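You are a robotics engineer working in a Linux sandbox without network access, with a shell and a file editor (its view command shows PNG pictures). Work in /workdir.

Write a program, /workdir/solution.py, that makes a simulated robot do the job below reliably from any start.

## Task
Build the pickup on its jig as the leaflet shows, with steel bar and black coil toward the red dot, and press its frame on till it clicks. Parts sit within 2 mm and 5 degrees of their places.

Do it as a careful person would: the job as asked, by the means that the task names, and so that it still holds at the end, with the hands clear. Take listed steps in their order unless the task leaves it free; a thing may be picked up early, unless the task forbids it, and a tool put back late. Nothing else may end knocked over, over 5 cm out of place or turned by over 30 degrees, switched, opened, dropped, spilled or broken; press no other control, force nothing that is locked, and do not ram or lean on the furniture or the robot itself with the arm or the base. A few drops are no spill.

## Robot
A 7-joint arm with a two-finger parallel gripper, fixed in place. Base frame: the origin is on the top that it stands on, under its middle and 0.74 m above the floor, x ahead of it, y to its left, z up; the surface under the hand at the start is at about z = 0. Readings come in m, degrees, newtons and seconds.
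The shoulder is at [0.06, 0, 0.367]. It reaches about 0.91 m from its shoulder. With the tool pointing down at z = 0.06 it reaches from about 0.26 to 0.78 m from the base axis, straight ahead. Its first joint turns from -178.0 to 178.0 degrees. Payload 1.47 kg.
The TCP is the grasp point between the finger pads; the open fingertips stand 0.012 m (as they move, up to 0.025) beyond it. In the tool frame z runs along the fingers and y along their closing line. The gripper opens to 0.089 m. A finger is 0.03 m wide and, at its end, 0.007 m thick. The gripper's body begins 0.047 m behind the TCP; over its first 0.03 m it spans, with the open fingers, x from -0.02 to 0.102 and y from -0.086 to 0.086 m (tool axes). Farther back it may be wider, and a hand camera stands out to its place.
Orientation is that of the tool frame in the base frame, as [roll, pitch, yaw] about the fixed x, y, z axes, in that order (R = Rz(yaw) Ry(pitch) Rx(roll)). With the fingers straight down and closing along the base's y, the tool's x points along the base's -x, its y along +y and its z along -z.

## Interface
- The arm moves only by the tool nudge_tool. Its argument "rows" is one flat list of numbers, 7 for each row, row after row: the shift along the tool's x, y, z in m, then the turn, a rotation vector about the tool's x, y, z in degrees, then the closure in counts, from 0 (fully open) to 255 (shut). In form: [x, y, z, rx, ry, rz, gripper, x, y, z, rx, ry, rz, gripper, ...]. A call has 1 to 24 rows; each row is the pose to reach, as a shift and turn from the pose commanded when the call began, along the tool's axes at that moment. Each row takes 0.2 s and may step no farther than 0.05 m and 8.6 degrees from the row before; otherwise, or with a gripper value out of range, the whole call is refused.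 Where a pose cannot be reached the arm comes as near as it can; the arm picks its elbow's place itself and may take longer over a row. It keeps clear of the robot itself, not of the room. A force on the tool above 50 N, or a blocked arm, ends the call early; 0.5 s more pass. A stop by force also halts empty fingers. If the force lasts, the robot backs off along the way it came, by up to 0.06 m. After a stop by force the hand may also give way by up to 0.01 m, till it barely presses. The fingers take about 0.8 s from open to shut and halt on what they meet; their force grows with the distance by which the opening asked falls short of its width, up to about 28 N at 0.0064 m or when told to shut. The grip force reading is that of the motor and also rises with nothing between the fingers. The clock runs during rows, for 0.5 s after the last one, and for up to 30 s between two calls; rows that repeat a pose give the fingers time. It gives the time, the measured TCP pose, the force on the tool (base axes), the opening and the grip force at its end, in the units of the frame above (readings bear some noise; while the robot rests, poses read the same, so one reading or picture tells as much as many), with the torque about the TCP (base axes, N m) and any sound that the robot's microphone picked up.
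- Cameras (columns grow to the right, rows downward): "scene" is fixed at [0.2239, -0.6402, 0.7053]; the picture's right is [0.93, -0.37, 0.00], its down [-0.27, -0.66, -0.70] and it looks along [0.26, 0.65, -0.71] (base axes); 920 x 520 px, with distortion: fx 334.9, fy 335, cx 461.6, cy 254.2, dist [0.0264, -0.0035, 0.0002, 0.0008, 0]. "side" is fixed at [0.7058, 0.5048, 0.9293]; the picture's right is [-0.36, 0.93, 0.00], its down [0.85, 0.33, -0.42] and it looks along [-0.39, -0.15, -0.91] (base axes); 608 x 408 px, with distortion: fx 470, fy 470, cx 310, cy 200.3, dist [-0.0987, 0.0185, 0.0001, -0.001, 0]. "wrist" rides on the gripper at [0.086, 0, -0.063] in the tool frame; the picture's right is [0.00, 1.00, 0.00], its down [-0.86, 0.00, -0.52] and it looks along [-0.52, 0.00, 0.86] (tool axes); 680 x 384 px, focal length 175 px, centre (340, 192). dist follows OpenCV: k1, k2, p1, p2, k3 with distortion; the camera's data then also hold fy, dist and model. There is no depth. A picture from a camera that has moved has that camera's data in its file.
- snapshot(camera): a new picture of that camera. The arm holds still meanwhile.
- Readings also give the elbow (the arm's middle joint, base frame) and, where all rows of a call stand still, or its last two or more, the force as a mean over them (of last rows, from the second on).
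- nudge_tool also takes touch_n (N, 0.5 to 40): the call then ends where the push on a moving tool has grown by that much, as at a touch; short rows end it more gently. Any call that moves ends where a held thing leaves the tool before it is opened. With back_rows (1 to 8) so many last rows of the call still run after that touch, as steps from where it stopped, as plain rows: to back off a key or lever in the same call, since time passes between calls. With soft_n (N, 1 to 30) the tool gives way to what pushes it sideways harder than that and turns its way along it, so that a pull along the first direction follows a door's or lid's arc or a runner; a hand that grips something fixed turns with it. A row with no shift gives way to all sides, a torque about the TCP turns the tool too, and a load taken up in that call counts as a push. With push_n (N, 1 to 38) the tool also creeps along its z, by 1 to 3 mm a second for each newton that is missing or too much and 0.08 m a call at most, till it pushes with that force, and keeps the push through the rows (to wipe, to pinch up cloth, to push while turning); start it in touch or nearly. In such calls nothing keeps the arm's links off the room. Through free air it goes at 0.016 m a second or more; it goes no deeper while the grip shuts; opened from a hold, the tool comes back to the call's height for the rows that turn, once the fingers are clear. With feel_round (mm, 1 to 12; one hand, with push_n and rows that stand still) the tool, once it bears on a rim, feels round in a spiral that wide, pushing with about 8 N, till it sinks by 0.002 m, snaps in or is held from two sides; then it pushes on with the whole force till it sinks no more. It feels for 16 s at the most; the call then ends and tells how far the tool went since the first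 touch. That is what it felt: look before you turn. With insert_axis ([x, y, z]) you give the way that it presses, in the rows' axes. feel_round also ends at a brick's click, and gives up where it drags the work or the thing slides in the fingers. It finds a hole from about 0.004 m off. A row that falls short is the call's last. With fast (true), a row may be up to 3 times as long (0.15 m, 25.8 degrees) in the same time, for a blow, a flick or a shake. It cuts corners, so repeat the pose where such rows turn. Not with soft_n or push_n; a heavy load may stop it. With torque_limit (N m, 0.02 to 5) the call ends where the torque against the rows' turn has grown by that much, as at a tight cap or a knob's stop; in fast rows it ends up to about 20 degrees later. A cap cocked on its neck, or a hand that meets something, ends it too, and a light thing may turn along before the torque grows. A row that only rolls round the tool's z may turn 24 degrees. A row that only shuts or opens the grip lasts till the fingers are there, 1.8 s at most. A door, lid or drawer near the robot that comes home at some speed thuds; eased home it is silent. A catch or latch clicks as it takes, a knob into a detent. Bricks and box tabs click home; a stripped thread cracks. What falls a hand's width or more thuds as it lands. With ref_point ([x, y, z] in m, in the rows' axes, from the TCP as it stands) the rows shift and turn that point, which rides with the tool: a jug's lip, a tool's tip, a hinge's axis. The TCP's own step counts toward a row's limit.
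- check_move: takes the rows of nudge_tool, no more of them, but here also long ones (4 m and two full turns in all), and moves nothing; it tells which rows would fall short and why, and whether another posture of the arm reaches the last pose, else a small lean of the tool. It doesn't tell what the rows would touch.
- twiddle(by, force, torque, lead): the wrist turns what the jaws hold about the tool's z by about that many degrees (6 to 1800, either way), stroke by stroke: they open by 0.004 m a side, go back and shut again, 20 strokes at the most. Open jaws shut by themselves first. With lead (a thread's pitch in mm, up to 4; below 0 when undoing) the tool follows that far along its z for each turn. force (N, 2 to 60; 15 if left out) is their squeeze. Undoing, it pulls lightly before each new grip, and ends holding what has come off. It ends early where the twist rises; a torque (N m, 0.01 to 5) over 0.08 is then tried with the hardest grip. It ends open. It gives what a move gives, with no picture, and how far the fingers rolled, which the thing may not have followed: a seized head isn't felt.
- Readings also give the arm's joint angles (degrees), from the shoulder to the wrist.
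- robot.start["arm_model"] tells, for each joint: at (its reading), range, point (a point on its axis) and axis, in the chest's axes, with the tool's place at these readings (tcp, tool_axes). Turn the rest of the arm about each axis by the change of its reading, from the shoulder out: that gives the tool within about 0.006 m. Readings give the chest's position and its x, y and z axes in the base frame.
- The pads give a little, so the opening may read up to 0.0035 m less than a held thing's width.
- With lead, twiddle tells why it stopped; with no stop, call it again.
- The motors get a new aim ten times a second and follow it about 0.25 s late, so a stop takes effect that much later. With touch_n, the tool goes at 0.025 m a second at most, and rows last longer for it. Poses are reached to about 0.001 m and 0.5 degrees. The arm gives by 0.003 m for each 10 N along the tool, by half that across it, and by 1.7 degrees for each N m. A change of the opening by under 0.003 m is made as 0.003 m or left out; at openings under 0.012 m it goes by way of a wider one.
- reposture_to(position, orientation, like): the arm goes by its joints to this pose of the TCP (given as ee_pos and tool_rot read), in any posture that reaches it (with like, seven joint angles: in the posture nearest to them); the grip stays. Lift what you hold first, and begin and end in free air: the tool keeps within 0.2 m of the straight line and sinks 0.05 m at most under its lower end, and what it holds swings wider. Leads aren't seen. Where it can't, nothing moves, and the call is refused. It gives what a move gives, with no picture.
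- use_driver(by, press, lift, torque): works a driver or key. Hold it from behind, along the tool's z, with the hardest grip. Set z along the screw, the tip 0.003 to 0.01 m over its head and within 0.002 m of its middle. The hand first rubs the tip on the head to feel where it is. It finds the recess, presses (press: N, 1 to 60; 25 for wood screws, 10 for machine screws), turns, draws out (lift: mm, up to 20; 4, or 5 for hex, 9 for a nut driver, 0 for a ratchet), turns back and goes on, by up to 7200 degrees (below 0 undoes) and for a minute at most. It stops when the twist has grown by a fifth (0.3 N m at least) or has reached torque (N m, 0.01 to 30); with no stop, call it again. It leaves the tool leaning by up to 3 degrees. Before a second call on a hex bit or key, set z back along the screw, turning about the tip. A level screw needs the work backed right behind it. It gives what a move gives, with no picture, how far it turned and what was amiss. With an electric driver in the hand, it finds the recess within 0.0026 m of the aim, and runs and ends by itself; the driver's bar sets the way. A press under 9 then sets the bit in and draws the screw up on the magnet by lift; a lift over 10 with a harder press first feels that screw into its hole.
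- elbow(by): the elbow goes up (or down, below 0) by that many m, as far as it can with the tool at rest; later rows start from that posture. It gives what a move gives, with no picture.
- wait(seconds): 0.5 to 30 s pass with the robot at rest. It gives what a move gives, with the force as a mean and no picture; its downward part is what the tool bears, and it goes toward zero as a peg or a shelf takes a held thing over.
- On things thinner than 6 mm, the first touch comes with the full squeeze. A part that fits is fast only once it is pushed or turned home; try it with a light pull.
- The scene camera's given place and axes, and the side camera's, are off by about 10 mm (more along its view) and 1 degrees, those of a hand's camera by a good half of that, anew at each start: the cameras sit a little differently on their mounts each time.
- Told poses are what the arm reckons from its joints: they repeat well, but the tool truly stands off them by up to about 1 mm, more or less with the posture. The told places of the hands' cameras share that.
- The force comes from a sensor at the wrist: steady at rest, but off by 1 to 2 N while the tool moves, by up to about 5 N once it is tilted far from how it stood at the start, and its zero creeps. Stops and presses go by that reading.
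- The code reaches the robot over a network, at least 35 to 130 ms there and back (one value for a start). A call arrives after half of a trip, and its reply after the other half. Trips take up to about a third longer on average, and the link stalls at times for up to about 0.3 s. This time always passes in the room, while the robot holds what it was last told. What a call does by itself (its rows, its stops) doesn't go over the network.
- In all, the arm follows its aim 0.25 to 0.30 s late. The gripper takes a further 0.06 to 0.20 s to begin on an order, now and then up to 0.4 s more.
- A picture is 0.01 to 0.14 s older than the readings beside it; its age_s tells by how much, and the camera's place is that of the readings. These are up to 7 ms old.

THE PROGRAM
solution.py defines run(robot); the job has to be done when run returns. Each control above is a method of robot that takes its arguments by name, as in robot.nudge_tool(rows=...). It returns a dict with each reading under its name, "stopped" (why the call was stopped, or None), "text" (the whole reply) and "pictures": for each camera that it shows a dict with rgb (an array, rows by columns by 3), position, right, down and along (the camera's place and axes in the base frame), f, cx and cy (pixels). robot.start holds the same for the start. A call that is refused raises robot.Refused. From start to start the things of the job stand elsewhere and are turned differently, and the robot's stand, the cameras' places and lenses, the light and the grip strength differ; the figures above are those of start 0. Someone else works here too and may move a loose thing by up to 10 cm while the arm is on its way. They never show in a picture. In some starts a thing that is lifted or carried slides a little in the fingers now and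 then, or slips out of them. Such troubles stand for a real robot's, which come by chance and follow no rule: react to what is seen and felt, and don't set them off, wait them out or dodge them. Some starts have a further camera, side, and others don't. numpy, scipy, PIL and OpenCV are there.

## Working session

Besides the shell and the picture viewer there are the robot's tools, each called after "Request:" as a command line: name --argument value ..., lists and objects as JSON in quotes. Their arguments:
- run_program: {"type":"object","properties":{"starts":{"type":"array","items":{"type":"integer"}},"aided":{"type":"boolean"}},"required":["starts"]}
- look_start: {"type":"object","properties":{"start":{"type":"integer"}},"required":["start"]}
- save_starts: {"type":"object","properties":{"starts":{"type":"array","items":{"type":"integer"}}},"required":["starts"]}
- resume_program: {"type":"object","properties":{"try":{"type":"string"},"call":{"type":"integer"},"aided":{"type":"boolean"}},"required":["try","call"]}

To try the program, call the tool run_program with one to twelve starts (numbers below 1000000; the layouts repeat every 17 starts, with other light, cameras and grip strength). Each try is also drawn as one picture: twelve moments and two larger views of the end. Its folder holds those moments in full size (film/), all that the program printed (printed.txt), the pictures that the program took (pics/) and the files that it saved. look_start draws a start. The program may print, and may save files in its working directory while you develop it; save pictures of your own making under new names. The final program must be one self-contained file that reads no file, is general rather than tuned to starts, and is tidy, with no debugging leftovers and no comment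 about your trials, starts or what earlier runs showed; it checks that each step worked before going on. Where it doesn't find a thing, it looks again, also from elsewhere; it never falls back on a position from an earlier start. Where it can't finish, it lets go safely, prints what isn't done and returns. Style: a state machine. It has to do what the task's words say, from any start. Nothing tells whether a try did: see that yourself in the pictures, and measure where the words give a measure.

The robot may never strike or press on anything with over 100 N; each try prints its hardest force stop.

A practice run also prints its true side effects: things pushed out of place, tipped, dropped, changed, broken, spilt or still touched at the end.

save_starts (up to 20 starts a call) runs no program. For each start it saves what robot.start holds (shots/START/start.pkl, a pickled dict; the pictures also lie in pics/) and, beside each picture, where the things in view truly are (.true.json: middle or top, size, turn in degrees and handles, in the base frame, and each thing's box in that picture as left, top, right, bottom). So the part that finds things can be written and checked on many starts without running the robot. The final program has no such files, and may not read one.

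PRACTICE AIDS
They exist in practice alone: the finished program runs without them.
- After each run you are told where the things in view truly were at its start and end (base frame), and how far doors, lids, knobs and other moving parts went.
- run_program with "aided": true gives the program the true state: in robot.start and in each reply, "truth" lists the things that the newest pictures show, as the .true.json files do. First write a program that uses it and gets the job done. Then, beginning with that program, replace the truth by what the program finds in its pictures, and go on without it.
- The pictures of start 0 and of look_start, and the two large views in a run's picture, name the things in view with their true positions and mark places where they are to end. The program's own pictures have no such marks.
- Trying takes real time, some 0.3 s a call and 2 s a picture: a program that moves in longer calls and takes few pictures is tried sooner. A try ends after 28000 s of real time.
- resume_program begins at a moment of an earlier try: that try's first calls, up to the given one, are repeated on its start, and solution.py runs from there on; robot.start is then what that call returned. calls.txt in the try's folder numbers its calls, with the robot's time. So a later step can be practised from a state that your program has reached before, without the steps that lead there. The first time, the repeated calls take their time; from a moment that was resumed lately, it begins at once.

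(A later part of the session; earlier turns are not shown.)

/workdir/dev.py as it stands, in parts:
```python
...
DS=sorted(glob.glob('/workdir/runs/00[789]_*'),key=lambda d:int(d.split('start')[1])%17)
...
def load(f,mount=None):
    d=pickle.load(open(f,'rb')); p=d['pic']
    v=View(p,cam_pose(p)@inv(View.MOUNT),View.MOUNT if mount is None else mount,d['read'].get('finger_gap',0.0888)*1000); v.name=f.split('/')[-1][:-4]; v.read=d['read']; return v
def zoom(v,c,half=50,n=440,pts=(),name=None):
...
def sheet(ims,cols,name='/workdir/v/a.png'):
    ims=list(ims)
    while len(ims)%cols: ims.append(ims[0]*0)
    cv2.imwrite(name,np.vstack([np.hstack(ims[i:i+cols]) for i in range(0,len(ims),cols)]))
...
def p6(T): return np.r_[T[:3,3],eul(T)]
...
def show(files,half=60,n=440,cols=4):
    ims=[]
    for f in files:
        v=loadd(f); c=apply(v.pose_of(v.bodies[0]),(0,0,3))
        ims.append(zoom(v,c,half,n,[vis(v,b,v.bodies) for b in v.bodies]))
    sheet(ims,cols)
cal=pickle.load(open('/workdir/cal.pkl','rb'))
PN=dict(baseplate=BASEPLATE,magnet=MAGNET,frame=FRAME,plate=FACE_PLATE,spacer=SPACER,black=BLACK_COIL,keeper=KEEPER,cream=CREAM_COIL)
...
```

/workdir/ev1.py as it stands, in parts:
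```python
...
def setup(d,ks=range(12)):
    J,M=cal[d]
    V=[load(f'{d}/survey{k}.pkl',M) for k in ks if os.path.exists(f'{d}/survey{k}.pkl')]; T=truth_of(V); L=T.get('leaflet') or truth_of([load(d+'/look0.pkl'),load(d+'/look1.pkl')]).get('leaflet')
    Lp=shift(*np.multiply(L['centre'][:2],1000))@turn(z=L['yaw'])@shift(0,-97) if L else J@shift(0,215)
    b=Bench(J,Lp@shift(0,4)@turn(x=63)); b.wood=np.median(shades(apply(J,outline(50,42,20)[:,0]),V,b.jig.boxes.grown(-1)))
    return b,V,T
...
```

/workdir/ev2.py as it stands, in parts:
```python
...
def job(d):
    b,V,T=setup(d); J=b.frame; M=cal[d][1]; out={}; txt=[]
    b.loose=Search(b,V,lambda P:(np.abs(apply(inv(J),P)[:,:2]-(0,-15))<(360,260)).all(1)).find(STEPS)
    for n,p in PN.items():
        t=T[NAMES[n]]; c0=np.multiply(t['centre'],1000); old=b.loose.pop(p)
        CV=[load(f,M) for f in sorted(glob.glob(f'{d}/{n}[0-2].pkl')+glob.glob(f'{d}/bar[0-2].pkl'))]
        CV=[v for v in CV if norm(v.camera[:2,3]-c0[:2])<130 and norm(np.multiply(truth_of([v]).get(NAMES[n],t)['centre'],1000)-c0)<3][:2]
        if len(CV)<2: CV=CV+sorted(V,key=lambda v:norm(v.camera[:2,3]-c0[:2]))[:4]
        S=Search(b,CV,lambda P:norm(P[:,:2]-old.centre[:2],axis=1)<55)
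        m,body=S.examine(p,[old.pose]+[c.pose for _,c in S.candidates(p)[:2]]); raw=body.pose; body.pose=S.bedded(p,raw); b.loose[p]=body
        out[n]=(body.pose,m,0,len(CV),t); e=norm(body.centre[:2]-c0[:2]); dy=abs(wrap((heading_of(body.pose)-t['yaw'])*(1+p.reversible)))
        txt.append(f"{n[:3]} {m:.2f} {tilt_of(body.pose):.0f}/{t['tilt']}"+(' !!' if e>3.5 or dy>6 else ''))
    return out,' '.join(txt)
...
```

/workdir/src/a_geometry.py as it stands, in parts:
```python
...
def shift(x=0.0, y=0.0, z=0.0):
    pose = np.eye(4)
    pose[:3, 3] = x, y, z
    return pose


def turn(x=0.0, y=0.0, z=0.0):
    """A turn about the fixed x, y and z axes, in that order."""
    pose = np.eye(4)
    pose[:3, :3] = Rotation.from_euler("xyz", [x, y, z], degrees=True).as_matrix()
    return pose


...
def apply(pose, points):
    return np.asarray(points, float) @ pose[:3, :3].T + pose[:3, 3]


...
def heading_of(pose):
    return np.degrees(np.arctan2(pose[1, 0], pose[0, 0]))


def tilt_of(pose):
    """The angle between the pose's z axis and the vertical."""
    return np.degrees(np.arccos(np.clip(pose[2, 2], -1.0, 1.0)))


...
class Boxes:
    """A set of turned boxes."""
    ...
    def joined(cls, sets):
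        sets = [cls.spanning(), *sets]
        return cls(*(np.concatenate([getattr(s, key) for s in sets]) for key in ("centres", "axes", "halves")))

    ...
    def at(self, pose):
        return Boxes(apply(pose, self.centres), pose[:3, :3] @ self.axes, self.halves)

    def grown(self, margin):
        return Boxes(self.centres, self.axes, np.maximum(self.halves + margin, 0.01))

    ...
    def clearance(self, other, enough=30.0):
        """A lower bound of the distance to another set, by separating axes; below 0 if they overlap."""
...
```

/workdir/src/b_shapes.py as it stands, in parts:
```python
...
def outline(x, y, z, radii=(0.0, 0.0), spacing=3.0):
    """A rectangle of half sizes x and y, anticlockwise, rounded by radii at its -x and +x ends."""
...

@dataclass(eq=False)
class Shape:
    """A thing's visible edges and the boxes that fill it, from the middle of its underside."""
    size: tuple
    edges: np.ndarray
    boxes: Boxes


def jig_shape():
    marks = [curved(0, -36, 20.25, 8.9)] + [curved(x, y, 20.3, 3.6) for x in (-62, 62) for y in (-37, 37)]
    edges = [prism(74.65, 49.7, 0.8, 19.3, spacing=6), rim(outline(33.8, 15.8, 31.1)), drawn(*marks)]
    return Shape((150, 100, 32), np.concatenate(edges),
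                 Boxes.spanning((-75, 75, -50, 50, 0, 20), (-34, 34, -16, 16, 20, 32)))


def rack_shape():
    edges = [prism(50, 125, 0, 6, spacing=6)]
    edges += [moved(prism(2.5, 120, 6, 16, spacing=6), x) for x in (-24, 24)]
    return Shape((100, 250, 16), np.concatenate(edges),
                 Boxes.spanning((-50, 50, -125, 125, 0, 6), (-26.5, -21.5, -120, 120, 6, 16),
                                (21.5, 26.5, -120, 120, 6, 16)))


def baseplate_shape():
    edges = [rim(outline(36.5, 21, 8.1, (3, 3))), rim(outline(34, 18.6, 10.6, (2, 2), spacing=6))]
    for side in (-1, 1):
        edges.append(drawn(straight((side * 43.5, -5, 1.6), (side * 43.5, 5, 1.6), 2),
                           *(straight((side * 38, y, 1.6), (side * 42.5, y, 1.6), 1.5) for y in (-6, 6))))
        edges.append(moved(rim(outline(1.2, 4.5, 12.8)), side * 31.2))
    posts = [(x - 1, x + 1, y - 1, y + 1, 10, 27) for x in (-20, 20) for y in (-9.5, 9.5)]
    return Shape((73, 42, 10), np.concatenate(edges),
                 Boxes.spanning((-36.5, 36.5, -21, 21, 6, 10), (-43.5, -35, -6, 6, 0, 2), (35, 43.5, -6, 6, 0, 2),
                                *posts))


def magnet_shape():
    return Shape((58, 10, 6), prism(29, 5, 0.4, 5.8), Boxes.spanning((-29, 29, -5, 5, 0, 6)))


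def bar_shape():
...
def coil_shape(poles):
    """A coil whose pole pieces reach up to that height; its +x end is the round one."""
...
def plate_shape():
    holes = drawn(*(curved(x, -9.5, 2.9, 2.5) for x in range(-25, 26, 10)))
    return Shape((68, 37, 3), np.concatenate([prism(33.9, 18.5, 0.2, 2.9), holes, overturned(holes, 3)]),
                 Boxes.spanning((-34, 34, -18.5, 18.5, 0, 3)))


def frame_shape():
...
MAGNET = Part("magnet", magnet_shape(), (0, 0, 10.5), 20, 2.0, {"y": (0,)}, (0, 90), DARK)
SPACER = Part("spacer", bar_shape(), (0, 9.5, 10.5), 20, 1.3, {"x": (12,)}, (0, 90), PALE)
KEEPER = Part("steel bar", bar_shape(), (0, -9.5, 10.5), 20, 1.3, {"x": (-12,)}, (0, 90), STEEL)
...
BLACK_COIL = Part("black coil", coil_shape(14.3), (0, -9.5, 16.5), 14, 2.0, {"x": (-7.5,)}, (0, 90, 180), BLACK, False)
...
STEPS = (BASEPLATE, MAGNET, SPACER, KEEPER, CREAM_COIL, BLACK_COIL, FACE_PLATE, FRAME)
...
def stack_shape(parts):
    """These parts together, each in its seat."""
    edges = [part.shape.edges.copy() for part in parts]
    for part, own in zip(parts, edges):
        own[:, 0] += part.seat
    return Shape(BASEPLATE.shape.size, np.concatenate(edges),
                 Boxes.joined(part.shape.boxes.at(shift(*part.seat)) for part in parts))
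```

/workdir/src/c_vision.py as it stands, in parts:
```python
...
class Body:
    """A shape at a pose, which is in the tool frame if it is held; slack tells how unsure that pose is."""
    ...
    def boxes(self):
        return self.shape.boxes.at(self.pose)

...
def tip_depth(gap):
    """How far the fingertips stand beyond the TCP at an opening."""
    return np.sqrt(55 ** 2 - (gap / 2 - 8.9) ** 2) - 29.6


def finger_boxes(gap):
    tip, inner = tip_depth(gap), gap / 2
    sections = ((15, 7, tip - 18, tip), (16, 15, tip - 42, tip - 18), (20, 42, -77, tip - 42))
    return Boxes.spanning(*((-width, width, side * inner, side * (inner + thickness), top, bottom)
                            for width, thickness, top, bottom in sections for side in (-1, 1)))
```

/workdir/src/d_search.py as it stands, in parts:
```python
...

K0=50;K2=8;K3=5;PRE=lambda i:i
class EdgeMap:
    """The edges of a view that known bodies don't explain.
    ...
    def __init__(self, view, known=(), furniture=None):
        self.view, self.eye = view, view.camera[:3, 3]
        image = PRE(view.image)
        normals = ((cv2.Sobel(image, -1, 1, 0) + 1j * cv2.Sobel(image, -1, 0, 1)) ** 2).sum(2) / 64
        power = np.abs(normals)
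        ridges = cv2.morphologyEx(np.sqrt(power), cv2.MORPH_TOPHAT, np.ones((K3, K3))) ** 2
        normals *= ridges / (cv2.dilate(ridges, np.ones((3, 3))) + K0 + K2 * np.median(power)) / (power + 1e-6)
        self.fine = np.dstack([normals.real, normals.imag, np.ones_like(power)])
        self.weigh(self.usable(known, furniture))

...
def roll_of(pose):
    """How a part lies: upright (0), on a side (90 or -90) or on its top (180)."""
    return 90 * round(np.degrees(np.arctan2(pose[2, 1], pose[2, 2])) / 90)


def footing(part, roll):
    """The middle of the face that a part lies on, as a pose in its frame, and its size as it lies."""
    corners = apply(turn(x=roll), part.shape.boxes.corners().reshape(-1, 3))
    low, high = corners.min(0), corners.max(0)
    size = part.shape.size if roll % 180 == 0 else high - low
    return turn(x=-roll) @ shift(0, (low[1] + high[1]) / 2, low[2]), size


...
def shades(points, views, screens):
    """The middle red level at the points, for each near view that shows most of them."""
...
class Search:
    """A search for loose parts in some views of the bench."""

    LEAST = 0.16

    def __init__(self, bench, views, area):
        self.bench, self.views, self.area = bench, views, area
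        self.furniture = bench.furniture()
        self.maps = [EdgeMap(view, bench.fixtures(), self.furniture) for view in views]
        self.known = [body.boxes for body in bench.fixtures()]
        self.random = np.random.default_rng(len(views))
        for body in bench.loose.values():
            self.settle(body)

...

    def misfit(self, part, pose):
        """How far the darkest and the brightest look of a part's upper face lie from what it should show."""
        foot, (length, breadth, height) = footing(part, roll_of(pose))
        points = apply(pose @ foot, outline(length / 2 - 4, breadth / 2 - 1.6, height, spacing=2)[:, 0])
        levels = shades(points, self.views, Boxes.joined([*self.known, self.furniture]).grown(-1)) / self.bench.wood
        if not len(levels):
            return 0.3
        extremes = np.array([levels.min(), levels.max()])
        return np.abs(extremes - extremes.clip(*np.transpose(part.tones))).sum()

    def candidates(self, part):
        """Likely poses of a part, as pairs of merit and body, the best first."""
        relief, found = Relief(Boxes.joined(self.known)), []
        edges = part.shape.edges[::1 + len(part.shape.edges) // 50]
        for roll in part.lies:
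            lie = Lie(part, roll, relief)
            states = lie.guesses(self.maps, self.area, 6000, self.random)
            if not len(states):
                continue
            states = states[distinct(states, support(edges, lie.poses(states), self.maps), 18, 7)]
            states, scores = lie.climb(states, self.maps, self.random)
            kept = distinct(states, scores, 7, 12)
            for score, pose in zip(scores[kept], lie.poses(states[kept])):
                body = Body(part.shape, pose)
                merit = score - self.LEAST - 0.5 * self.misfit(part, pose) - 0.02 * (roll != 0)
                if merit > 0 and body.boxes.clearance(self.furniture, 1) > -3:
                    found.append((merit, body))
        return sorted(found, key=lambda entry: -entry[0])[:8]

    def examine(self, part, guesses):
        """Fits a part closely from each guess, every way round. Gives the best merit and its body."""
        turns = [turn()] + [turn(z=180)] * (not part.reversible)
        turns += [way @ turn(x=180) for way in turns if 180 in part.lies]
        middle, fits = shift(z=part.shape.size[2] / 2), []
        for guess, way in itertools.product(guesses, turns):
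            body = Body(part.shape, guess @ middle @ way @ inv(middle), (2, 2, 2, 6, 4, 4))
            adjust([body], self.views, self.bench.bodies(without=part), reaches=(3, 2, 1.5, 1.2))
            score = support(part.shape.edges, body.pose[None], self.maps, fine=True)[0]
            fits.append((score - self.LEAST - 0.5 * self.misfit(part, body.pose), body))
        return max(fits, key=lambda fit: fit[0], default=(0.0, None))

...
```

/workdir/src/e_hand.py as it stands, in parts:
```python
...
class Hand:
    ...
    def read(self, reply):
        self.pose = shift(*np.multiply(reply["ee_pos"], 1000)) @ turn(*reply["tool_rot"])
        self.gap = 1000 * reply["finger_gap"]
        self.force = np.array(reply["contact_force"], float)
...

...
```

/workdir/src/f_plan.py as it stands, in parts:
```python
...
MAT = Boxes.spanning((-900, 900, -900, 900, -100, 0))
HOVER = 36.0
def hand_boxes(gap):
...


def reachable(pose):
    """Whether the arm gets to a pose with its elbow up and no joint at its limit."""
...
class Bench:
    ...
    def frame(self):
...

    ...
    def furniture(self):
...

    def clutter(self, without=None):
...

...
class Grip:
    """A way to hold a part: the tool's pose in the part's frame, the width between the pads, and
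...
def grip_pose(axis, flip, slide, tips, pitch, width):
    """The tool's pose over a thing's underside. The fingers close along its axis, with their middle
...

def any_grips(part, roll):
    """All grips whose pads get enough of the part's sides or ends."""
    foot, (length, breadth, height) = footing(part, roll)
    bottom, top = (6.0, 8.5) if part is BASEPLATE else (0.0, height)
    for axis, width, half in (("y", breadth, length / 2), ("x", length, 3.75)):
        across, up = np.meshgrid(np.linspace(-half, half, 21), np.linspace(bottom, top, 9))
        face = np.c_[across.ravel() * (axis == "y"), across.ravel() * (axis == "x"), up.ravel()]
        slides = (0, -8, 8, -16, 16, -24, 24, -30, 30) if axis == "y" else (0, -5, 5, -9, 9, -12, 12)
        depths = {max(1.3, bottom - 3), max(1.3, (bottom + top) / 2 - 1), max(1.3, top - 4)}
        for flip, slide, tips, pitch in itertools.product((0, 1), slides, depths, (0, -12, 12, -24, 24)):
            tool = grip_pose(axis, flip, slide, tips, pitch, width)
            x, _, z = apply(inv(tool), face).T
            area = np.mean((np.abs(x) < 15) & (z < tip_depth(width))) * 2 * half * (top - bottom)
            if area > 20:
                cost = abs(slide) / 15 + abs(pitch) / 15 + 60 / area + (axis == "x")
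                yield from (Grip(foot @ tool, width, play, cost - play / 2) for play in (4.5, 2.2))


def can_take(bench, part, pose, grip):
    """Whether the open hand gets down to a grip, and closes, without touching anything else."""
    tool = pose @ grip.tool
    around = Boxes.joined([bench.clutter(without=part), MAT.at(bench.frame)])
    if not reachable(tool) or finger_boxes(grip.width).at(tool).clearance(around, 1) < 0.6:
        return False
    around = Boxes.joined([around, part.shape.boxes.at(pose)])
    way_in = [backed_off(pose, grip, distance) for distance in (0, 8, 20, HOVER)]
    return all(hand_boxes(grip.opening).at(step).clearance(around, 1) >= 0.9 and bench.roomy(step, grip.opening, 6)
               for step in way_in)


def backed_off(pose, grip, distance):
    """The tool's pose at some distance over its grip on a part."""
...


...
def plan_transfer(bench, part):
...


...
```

```bash
cd /workdir && export OMP_NUM_THREADS=1 OPENBLAS_NUM_THREADS=1; python3 - <<'EOF'
p='/workdir/src/d_search.py'; s=open(p).read()
s=s.replace("image = PRE(view.image)\n","image = 12 * view.image ** 0.6\n        image = 2 * image - image.mean(2, keepdims=True)\n")
s=s.replace("+ K0 + K2 * np.median(power)","+ 30 + 6 * np.median(power)").replace("np.ones((K3, K3))","np.ones((7, 7))").replace("K0=50;K2=8;K3=5;PRE=lambda i:i\n","")
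open(p,'w').write(s)
EOF
cat > t3.py <<'EOF'
from ev1 import *
GT=pickle.load(open('gt.pkl','rb'))
def job(i):
    d=DS[i]; b,V,T=setup(d,(0,2,4,7,9,10)); J=b.frame
    area=lambda P:(np.abs(apply(inv(J),P)[:,:2]-(0,-15))<(360,260)).all(1)
    b.loose={PN[n]:Body(PN[n].shape,GT[i][n][0]) for n in PN}; S=Search(b,V,area); o=[]
    for p in (MAGNET,KEEPER,SPACER):
        c=S.candidates(p)
        if c: o.append(f'{p.name[:3]} {c[0][0]:.2f} {p6(inv(J)@c[0][1].pose).round().astype(int).tolist()}')
    return f'{i} '+' '.join(o)
with Pool(2) as P: print('\n'.join(P.map(job,range(17))))
EOF
python3 t3.py
```

```text
0 mag 0.06 [-38, 53, 9, 99, 4, -180] ste 0.08 [194, 34, 24, 88, 8, -90] spa 0.00 [184, 12, 10, 75, -1, 90]
1 mag 0.05 [-344, 161, 6, 3, 10, -1] ste 0.02 [184, 39, 10, 77, 0, 90] spa 0.03 [162, 285, 4, -4, 6, 85]
2 mag 0.03 [-28, 58, 7, 80, 4, -2]
3 mag 0.05 [31, 58, 5, 82, -1, 0]
4 mag 0.05 [14, 50, 6, 72, -1, 179] ste 0.07 [183, 86, 12, 95, -4, 91]
5 mag 0.01 [4, 53, 7, 100, -4, 179] ste 0.03 [184, 89, 10, 76, 0, 90]
6 mag 0.13 [-380, 53, 1, -7, 1, -1]
7 mag 0.05 [-23, 53, 7, 99, 3, 180] ste 0.10 [-142, -190, 16, 95, 3, -170]
8 mag 0.20 [-336, 108, 4, 2, 7, -179]
9 mag 0.22 [-328, 107, 5, 1, 10, -178] ste 0.03 [163, -62, 22, 78, 5, 2]
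10 mag 0.03 [3, 53, 9, 98, 3, 180] ste 0.02 [195, 55, 20, 88, -1, -89]
11 mag 0.09 [-10, 58, 18, 3, -5, -180] ste 0.04 [184, 76, 10, 76, -1, 90]
12 mag 0.02 [31, 53, 9, 98, -6, 179]
13 mag 0.04 [36, 53, 7, 100, -4, 177] ste 0.00 [184, 20, 10, 76, 1, 90]
14 ste 0.01 [181, -67, 19, 103, 16, -176]
15 mag 0.06 [4, 53, 8, 100, -4, 179] spa 0.05 [-141, -69, 21, 91, -1, -90]
16 mag 0.05 [24, 53, 9, 99, 5, -179] ste 0.03 [178, -62, 18, 74, -6, -2]
```

```bash
cd /workdir && export OMP_NUM_THREADS=1 OPENBLAS_NUM_THREADS=1; sed -i 's/^STAND = .*/STAND = Boxes.spanning((-140, 135, -135, 260, 0, 102), (-5, 125, -65, 65, 102, 420))/' src/f_plan.py && sed -i 's/<3\]\[:2\]/<3][:3]/; s/if len(CV)<2: CV=CV+sorted(V,key=lambda v:norm(v.camera\[:2,3\]-c0\[:2\]))\[:4\]/CV=CV+sorted(V,key=lambda v:norm(v.camera[:2,3]-c0[:2]))[:3]/' ev2.py && python3 ev2.py | grep -E '!!|-0' ; cat > ev6.py <<'EOF'
from ev1 import *
GT=pickle.load(open('gt.pkl','rb'))
def job(i):
    b,V,T=setup(DS[i],(0,)); b.loose={PN[n]:Body(PN[n].shape,GT[i][n][0]) for n in PN}; out=[]; t0=time.time()
    for p in STEPS:
        s=''
        for k in range(4):
            tr=plan_transfer(b,p)
            if tr is None: s+='BLOCKED'+str(p6(inv(b.frame)@b.loose[p].pose).round().astype(int).tolist()); break
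            if tr.spot is None: s+='s'; break
            r=roll_of(b.loose[p].pose); P=tr.spot; nr=roll_of(P); q=p6(tr.grip.tool@turn(x=180))
            s+=('m' if r==nr else 'r')+f'({"x" if tr.grip.width>55 else "y"}{tr.grip.play:.0f},{tilt_of(tr.grip.tool@turn(x=180)) if r==0 else 0:.0f})'
            b.loose[p].pose=shift(*P[:2,3])@turn(z=heading_of(P))@inv(footing(p,nr)[0])
        out.append(p.name[:3]+':'+s); del b.loose[p]; b.built.append(p); b.stack=Body(stack_shape(b.built),b.frame@shift(z=25.5))
    return f'{i} {time.time()-t0:.0f}s '+' '.join(o for o in out if not o.endswith(':s'))
if __name__=='__main__':
    with Pool(2) as P: print('\n'.join(P.map(job,range(17))))
EOF
python3 ev6.py
```

```text
0 0s cre:m(y4,0)s bla:BLOCKED[151, 105, 15, -29, -10, -108]
1 0s bas:m(y4,12)s mag:m(y4,12)s spa:m(y4,0)s bla:m(y4,0)s fra:m(x4,12)s
2 0s ste:m(y4,0)s bla:m(y4,0)s fra:m(y4,0)s
3 0s cre:m(y4,0)s bla:m(y4,0)s
4 0s ste:r(x4,0)s cre:BLOCKED[-156, -94, 15, 14, -11, -57]
5 0s bas:m(y4,0)s mag:m(y4,0)s ste:r(x2,0)s
6 0s bas:m(y4,0)s mag:m(y4,0)s spa:m(y4,0)s cre:m(y4,0)s bla:m(y4,0)s
7 0s mag:m(x4,0)s spa:m(y4,0)s cre:m(y4,0)s bla:m(y4,0)s
8 0s spa:m(y4,0)s cre:m(y4,0)s bla:m(y4,0)s
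9 0s bas:m(y4,12)s cre:m(y4,0)s
10 1s bas:BLOCKED[-119, -23, 5, 8, 4, 74] mag:m(y4,24)s spa:m(y4,0)s ste:m(y4,12)s cre:m(y4,0)s
11 0s bla:m(y4,0)s
12 0s ste:m(y4,12)s cre:m(y4,0)s bla:m(y4,0)s fra:m(y4,12)s
13 0s ste:m(y4,0)s bla:r(x4,0)s fra:m(y4,0)s
14 0s spa:BLOCKED[220, -49, 8, 39, 11, 60] cre:m(y4,0)s bla:r(x4,0)s
15 1s mag:m(y4,0)r(x4,0)s cre:m(y4,12)s bla:m(y4,0)s fra:m(y4,0)s
16 0s bas:BLOCKED[-161, -5, 7, 13, 0, -95] cre:m(y4,0)smultiprocessing.pool.RemoteTraceback: 
"""
Traceback (most recent call last):
  File "/workdir/ev2.py", line 7, in job
    t=T[NAMES[n]]; c0=np.multiply(t['centre'],1000); old=b.loose.pop(p)
                                                         ~~~~~~~~~~~^^^
KeyError: Part(name='black coil', shape=Shape(size=(64, 18.4, 11), edges=array([[[-27.13,  -9.2 ,  11.  ],
        [  1.  ,   0.  ,   0.  ],
        [  0.  ,   0.  ,   1.  ],
        [  0.  ,  -1.  ,   0.  ]],

       [[-24.18,  -9.2 ,  11.  ],
        [  1.  ,   0.  ,   0.  ],
        [  0.  ,   0.  ,   1.  ],
        [  0.  ,  -1.  ,   0.  ]],

       [[-21.24,  -9.2 ,  11.  ],
        [  1.  ,   0.  ,   0.  ],
        [  0.  ,   0.  ,   1.  ],
        [  0.  ,  -1.  ,   0.  ]],

       ...,

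       [[ 24.18,  -1.99,  14.3 ],
        [  0.92,  -0.38,   0.  ],
        [  0.  ,   0.  ,   1.  ],
        [  0.  ,   0.  ,   1.  ]],

       [[ 25.82,  -1.99,  14.3 ],
        [  0.92,   0.38,  -0.  ],
        [  0.  ,   0.  ,   1.  ],
        [  0.  ,   0.  ,   1.  ]],

       [[ 26.99,  -0.82,  14.3 ],
        [  0.38,   0.92,  -0.  ],
        [  0.  ,   0.  ,   1.  ],
        [  0.  ,   0.  ,   1.  ]]], shape=(310, 4, 3)), boxes=<dev.Boxes object at 0x7f1649d5c5f0>), seat=(0, -9.5, 16.5), entry=14, tips=2.0, grips={'x': (-7.5,)}, lies=(0, 90, 180), tones=((0, 0.5), (0, 0.75)), reversible=False)
"""

The above exception was the direct cause of the following exception:

Traceback (most recent call last):
  File "/workdir/ev2.py", line 17, in <module>
    with Pool(2) as P: R=P.map(job,DS)
                         ~~~~~^^^^^^^^
KeyError: Part(name='black coil', shape=Shape(size=(64, 18.4, 11), edges=array([[[-27.13,  -9.2 ,  11.  ],
        [  1.  ,   0.  ,   0.  ],
        [  0.  ,   0.  ,   1.  ],
        [  0.  ,  -1.  ,   0.  ]],

       [[-24.18,  -9.2 ,  11.  ],
        [  1.  ,   0.  ,   0.  ],
        [  0.  ,   0.  ,   1.  ],
        [  0.  ,  -1.  ,   0.  ]],

       [[-21.24,  -9.2 ,  11.  ],
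        [  1.  ,   0.  ,   0.  ],
        [  0.  ,   0.  ,   1.  ],
        [  0.  ,  -1.  ,   0.  ]],

       ...,

       [[ 24.18,  -1.99,  14.3 ],
        [  0.92,  -0.38,   0.  ],
        [  0.  ,   0.  ,   1.  ],
        [  0.  ,   0.  ,   1.  ]],

       [[ 25.82,  -1.99,  14.3 ],
        [  0.92,   0.38,  -0.  ],
        [  0.  ,   0.  ,   1.  ],
        [  0.  ,   0.  ,   1.  ]],

       [[ 26.99,  -0.82,  14.3 ],
        [  0.38,   0.92,  -0.  ],
        [  0.  ,   0.  ,   1.  ],
        [  0.  ,   0.  ,   1.  ]]], shape=(310, 4, 3)), boxes=<dev.Boxes object at 0x7f164a052450>), seat=(0, -9.5, 16.5), entry=14, tips=2.0, grips={'x': (-7.5,)}, lies=(0, 90, 180), tones=((0, 0.5), (0, 0.75)), reversible=False)
/workdir/ev6.py:11: UserWarning: Gimbal lock detected. Setting third angle to zero since it is not possible to uniquely determine all angles.
  r=roll_of(b.loose[p].pose); P=tr.spot; nr=roll_of(P); q=p6(tr.grip.tool@turn(x=180))
/workdir/ev6.py:11: UserWarning: Gimbal lock detected. Setting third angle to zero since it is not possible to uniquely determine all angles.
  r=roll_of(b.loose[p].pose); P=tr.spot; nr=roll_of(P); q=p6(tr.grip.tool@turn(x=180))
```

```bash
cd /workdir && export OMP_NUM_THREADS=1 OPENBLAS_NUM_THREADS=1; cat > t3.py <<'EOF'
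from ev1 import *
GT=pickle.load(open('gt.pkl','rb')); ims=[]
for i,n in ((0,'black'),(4,'cream'),(10,'baseplate'),(14,'spacer'),(16,'baseplate')):
    b,V,T=setup(DS[i],(0,)); p=PN[n]; b.loose={PN[m]:Body(PN[m].shape,GT[i][m][0]) for m in PN if STEPS.index(PN[m])>=STEPS.index(p)}
    P=b.loose[p].pose; R=[]
    for g in any_grips(p,0):
        tool=P@g.tool; around=Boxes.joined([b.clutter(without=p),MAT.at(b.frame)]); a2=Boxes.joined([around,p.shape.boxes.at(P)])
        W=[backed_off(P,g,d) for d in (0,8,20,HOVER)]
        R.append((reachable(tool),finger_boxes(g.width).at(tool).clearance(around,5),min(hand_boxes(g.opening).at(w).clearance(a2,5) for w in W),min(hand_boxes(g.opening).at(w).clearance(b.furniture()) for w in W),g.width,g.play,*g.tool[:3,3],tilt_of(tool)))
    R=np.array(R); sc=np.minimum(np.minimum(R[:,1],R[:,2]),R[:,3]-5); print(i,n,P[:3,3]); print(R[np.argsort(-sc)[:2]]); print(R[np.argsort(-sc+100*(1-R[:,0]))[:1]])
    for k in range(2):
        v=load(f'{DS[i]}/{n}{k}.pkl',cal[DS[i]][1]); ims.append(zoom(v,b.loose[p].centre,70,270))
sheet(ims[::2]+ims[1::2],5)
for i in (13,14):
    b,V,T=setup(DS[i]); S=Search(b,V,lambda P:norm(P[:,:2]-GT[i]['black'][0][:2,3],axis=1)<60); S.LEAST=-1
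    print([(round(m-1,2),round(S.misfit(BLACK_COIL,c.pose),2),roll_of(c.pose)) for m,c in S.candidates(BLACK_COIL)[:4]])
EOF
python3 t3.py
```

```text
0 black [353.67 636.9   15.1 ]
[[  0.     5.     4.5   30.    18.4    4.5   -4.37  -0.    36.3  149.1 ]
 [  0.     5.     4.5   30.    18.4    4.5   19.63  -0.    36.3  149.1 ]]
[[  0.     5.     4.5   30.    18.4    4.5   -4.37  -0.    36.3  149.1 ]]
4 cream [243.97   4.05  15.12]
[[  0.     5.     4.5   12.8   18.4    4.5   11.63   0.    30.6  161.01]
 [  0.     5.     4.5   11.06  18.4    4.5   11.63   0.    36.3  161.01]]
[[  0.     5.     4.5   12.8   18.4    4.5   11.63   0.    30.6  161.01]]
10 baseplate [251.3  357.39   4.88]
[[  1.     2.71   0.62  30.    42.     2.2   18.92  -0.    32.57 158.8 ]
 [  1.     2.71   0.62  30.    42.     2.2   18.92   0.    32.57 158.8 ]]
[[  1.     2.71   0.62  30.    42.     2.2   18.92  -0.    32.57 158.8 ]]
14 spacer [719.63  99.65   8.43]
[[  0.     3.27   2.13  30.     7.5    2.2   -4.47  -0.    31.08 128.81]
 [  0.     3.13   2.12  30.     7.5    2.2  -10.44   0.    29.73 135.5 ]]
[[  0.     3.27   2.13  30.     7.5    2.2   -4.47  -0.    31.08 128.81]]
16 baseplate [389.22 190.78   6.98]
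[[  1.     0.69  -1.02  30.    42.     2.2  -30.     0.    30.3  166.88]
 [  1.     0.69  -1.02  30.    42.     2.2  -30.    -0.    30.3  166.88]]
[[  1.     0.69  -1.02  30.    42.     2.2  -30.     0.    30.3  166.88]]
[(np.float64(0.26), np.float64(0.0), 90), (np.float64(0.2), np.float64(0.0), 90), (np.float64(0.16), np.float64(0.0), 0), (np.float64(0.14), np.float64(0.0), -180)]
[(np.float64(0.25), np.float64(0.0), 90), (np.float64(0.17), np.float64(0.06), 90), (np.float64(0.13), np.float64(0.0), 0), (np.float64(0.09), np.float64(0.0), 0)]
```

View /workdir/v/a.png

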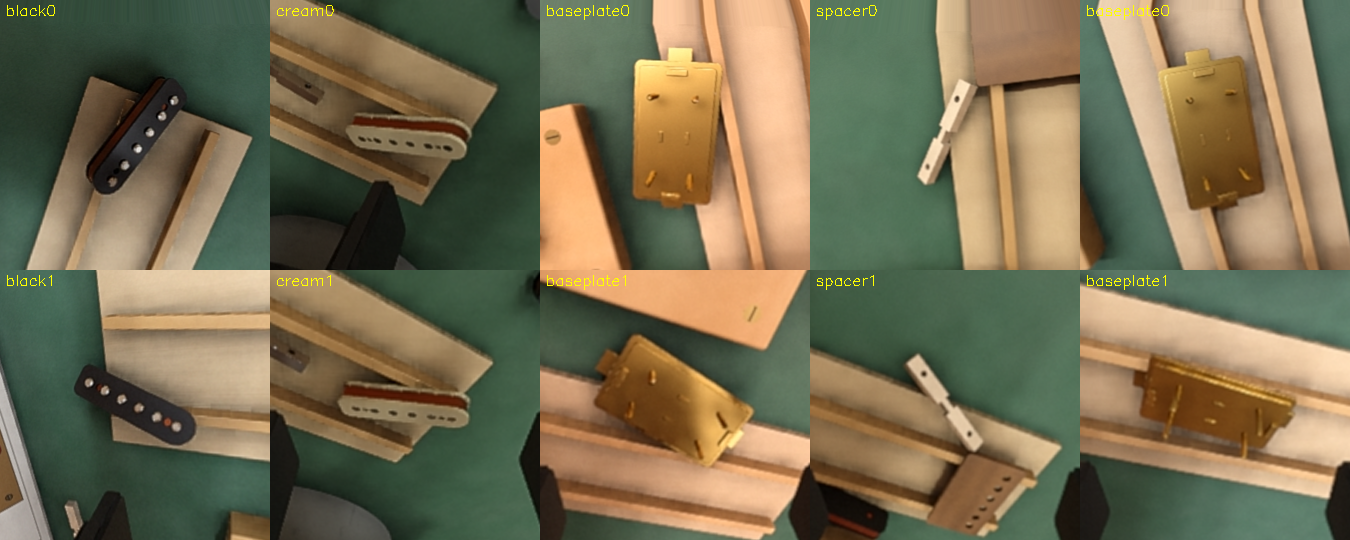

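```bash
cd /workdir && export OMP_NUM_THREADS=1 OPENBLAS_NUM_THREADS=1; python3 - <<'EOF'
p='/workdir/src/f_plan.py'; s=open(p).read()
a=s.index('def any_grips'); b=s.index('def can_take')
s=s[:a]+'''def any_grips(part, roll):
    """All grips whose pads get enough of the part's sides or ends.

    A narrow part can also be pinched with the hand leaning sideways, by two opposite long edges.
    """
    foot, (length, breadth, height) = footing(part, roll)
    bottom, top = (6.0, 8.5) if part is BASEPLATE else (0.0, height)
    middle = shift(z=(bottom + top) / 2)
    depths = {max(1.3, bottom - 3), max(1.3, (bottom + top) / 2 - 1), max(1.3, top - 4)}
    ways = [("x", 0, length, breadth / 2 - 3 if breadth > 30 else 3.75, depths), ("y", 0, breadth, length / 2, depths)]
    for lean in (-36, -24, -12, 12, 24, 36) if breadth < 30 else ():
        cos, sin = np.cos(np.radians(lean)), abs(np.sin(np.radians(lean)))
        lower_edge = height / 2 - abs(height * cos - breadth * sin) / 2
        ways.append(("y", lean, breadth * cos + height * sin, length / 2, (lower_edge - 1.5, lower_edge - 3.5)))
    for axis, lean, width, half, depths in ways:
        base = foot @ middle @ turn(x=lean) @ inv(middle)
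        across, up = np.meshgrid(np.linspace(-half, half, 21), np.linspace(bottom, top, 9))
        face = np.c_[across.ravel() * (axis == "y"), across.ravel() * (axis == "x"), up.ravel()]
        slides = np.linspace(-1, 1, 9) * (30 if axis == "y" else half + 8)
        for flip, slide, tips, pitch in itertools.product((0, 1), slides, depths, range(-36, 37, 12)):
            tool = grip_pose(axis, flip, slide, tips, pitch, width)
            x, _, z = apply(inv(tool), face).T
            area = np.mean((np.abs(x) < 15) & (z < tip_depth(width))) * 2 * half * (top - bottom)
            if area > 20:
                cost = abs(slide) / 15 + abs(pitch) / 15 + 60 / area + (axis == "x") + abs(lean) / 12 + (lean != 0)
                yield from (Grip(base @ tool, width, play, cost - play / 2) for play in (4.5, 2.2))


'''+s[b:]
open(p,'w').write(s)
p='/workdir/src/d_search.py'; s=open(p).read()
s=s.replace("    LEAST = 0.16\n\n","").replace("score - self.LEAST - 0.5 * self.misfit(part, pose) - 0.02 * (roll != 0)","self.merit(part, pose, score) - 0.03 * (roll != 0)").replace("score - self.LEAST - 0.5 * self.misfit(part, body.pose)","self.merit(part, body.pose, score)")
a=s.index('    def misfit'); b=s.index('    def candidates')
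s=s[:a]+'''    def merit(self, part, pose, score):
        """Above 0 if the part may be there: its edges' support, less for a tone that it shouldn't show."""
        foot, (length, breadth, height) = footing(part, roll_of(pose))
        points = apply(pose @ foot, outline(length / 2 - 4, breadth / 2 - 1.6, height, spacing=2)[:, 0])
        levels = shades(points, self.views, Boxes.joined([*self.known, self.furniture]).grown(-1)) / self.bench.wood
        extremes = np.array([levels.min(), levels.max()]) if len(levels) else np.array([0.6, 0.6])
        return score / part.clarity - 0.45 - 1.2 * np.abs(extremes - extremes.clip(*np.transpose(part.tones))).sum()

'''+s[b:]
open(p,'w').write(s)
p='/workdir/src/b_shapes.py'; s=open(p).read()
a=s.index('@dataclass(eq=False)\nclass Part'); b=s.index('STEPS =')
s=s[:a]+'''@dataclass(eq=False)
class Part:
    """A part of the pickup.

    seat is its place from the baseplate's underside, and entry the height over it at which it hangs free.
    tips is the fingertips' height over its underside when it is held. grips are those that leave room at
    the seat: the axis that the fingers close along, and how far their middle may lie from the part's.
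    lies are the rolls at which it can come to rest and looks different. clarity is the usual support of its
    edges, and tones are the ranges of its darkest and its brightest look, as shares of the jig's wood.
    """
    name: str
    shape: Shape
    seat: tuple
    entry: float
    tips: float
    grips: dict
    lies: tuple
    clarity: float
    tones: tuple = ((0, 2), (0, 2))
    reversible: bool = True


PALE, DARK, BLACK, STEEL = ((0.75, 2), (0, 2)), ((0, 0.45), (0, 0.52)), ((0, 0.5), (0, 0.75)), ((0.3, 0.7), (0.5, 2))
BASEPLATE = Part("baseplate", baseplate_shape(), (0, 0, 0), 14, 3.0, {"y": (0, -8, 8)}, (0,), 0.40)
MAGNET = Part("magnet", magnet_shape(), (0, 0, 10.5), 20, 2.0, {"y": (0,)}, (0, 90), 0.48, DARK)
SPACER = Part("spacer", bar_shape(), (0, 9.5, 10.5), 20, 1.3, {"x": (12,)}, (0, 90), 0.40, PALE)
KEEPER = Part("steel bar", bar_shape(), (0, -9.5, 10.5), 20, 1.3, {"x": (-12,)}, (0, 90), 0.38, STEEL)
CREAM_COIL = Part("cream coil", coil_shape(11), (0, 9.5, 16.5), 14, 2.0, {"x": (7,)}, (0, 90, 180), 0.38, PALE, False)
BLACK_COIL = Part("black coil", coil_shape(14.3), (0, -9.5, 16.5), 14, 2.0, {"x": (-7.5,)}, (0, 90, 180), 0.29, BLACK,
                  False)
FACE_PLATE = Part("face plate", plate_shape(), (0, 0, 27.5), 9, -4.0, {"x": (0,)}, (0,), 0.42, reversible=False)
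FRAME = Part("frame", frame_shape(), (0, 0, 8.5), 27, 12.0, {"y": (0, -8, 8), "x": (0,)}, (0, 90, 180), 0.48)
'''+s[b:]
open(p,'w').write(s)
EOF
sed -i 's/old=b.loose.pop(p)/old=b.loose.pop(p,None) or print("MISSING",d,n) or Body(p.shape,pickle.load(open("gt.pkl","rb"))[DS.index(d)][n][0])/' ev2.py; python3 ev2.py 2>&1 | cut -c1-200; python3 -W ignore ev6.py
```

```text
0 bas 0.80 0/0 mag 0.82 0/0 fra 0.51 0/0 pla 0.63 0/0 spa 0.84 0/0 bla 0.75 29/31 kee 0.62 0/0 cre 0.71 0/0
1 bas 0.81 0/0 mag 0.56 0/0 fra 0.41 0/0 pla 0.57 0/0 spa 0.58 24/25 bla 0.75 0/0 kee 0.81 0/0 cre 0.72 0/0
2 bas 0.89 0/0 mag 0.80 0/0 fra 0.60 22/22 pla 0.61 0/0 spa 0.68 0/0 bla 0.69 20/24 kee 0.72 0/0 cre 0.82 0/0
3 bas 0.84 0/0 mag 0.62 0/0 fra 0.72 0/0 pla 0.56 0/0 spa 0.86 0/0 bla 0.69 2/0 kee 0.77 0/0 cre 0.79 0/0
4 bas 0.78 0/0 mag 0.65 0/0 fra 0.83 0/0 pla 0.61 0/0 spa 0.81 0/0 bla 0.80 0/0 kee 0.44 90/90 cre 0.49 17/19
5 bas 0.65 9/9 mag 0.53 24/23 fra 0.75 0/0 pla 0.60 0/0 spa 0.79 0/0 bla 0.63 0/0 kee 0.52 92/90 cre 0.68 0/0
6 bas 0.67 9/9 mag 0.56 23/23 fra 0.79 0/0 pla 0.56 0/0 spa 0.79 0/0 bla 0.87 0/0 kee 0.54 0/0 cre 0.77 0/0
7 bas 0.65 0/0 mag 0.48 7/0 fra 0.76 0/0 pla 0.60 0/0 spa 0.81 0/0 bla 0.71 18/22 kee 0.82 0/0 cre 0.73 6/6
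8 bas 0.84 0/0 mag 0.71 0/0 fra 0.72 0/0 pla 0.59 0/0 spa 0.61 24/23 bla 0.85 0/0 kee 0.68 0/0 cre 0.83 0/0
9 bas 0.67 4/4 mag 0.67 0/0 fra 0.76 0/0 pla 0.59 0/0 spa 0.70 0/0 bla 0.78 0/0 kee 0.73 0/0 cre 0.79 0/0
10 bas 0.70 10/10 mag 0.59 9/11 fra 0.65 0/0 pla 0.54 0/0 spa 0.74 0/0 bla 0.83 0/0 kee 0.70 0/0 cre 0.70 0/0
11 bas 0.77 2/0 mag 0.64 0/0 fra 0.68 0/0 pla 0.65 0/0 spa 0.83 0/0 bla 0.80 0/0 kee 0.69 0/0 cre 0.77 0/0
12 bas 0.72 1/0 mag 0.76 0/0 fra 0.36 0/0 pla 0.53 0/0 spa 0.74 0/0 bla 0.80 17/17 kee 0.68 0/0 cre 0.77 1/0
13 bas 0.86 0/0 mag 0.64 0/0 fra 0.75 4/5 pla 0.60 0/0 spa 0.73 0/0 bla 0.61 90/90 kee 0.38 20/17 cre 0.87 0/0
14 bas 0.82 0/0 mag 0.69 0/0 fra 0.80 0/0 pla 0.57 0/0 spa 0.67 39/41 bla 0.53 90/90 kee 0.69 0/0 cre 0.76 19/19
15 bas 0.86 0/0 mag 0.63 90/90 fra 0.66 5/4 pla 0.63 0/0 spa 0.79 0/0 bla 0.75 1/0 kee 0.80 0/0 cre 0.63 0/0
16 bas 0.72 13/11 mag 0.72 0/0 fra 0.62 0/0 pla 0.59 0/0 spa 0.75 0/0 bla 0.88 0/0 kee 0.83 0/0 cre 0.75 9/10
0 1s cre:m(y4,0)s bla:m(y4,38)s
1 1s bas:m(y4,12)s mag:m(y2,12)s spa:m(y4,0)s bla:m(y4,0)s fra:m(x4,12)s
2 1s ste:m(y4,0)s bla:m(y4,0)s fra:m(y4,0)s
3 1s cre:m(y4,0)s bla:m(y4,0)s
4 1s ste:r(x4,0)s cre:m(y4,36)s
5 1s bas:m(y4,12)s mag:m(y4,0)s ste:r(x4,0)s
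6 1s bas:m(y4,0)s mag:m(y4,0)s spa:m(y4,0)s cre:m(y4,0)s bla:m(y4,0)s
7 1s mag:m(x4,0)s spa:m(y4,0)s cre:m(y4,0)s bla:m(y4,0)s
8 1s spa:m(y4,0)s cre:m(y4,0)s bla:m(y4,0)s
9 0s bas:m(y4,12)s cre:m(y4,0)s
10 1s bas:m(x4,0)s mag:m(y4,17)s spa:m(y4,0)s ste:m(y4,12)s cre:m(y4,0)s
11 0s bla:m(y4,0)s
12 1s ste:m(y4,12)s cre:m(y4,0)s bla:m(y4,0)s fra:m(y4,12)s
13 1s ste:m(y4,0)s bla:r(x4,0)s fra:m(y4,0)s
14 1s spa:m(y4,38)s cre:m(y4,0)s bla:r(x4,0)s
15 2s mag:m(y4,0)r(x4,0)s cre:m(y4,12)s bla:m(y4,0)s fra:m(y4,0)s
16 0s bas:m(x4,0)s cre:m(y4,0)s
```

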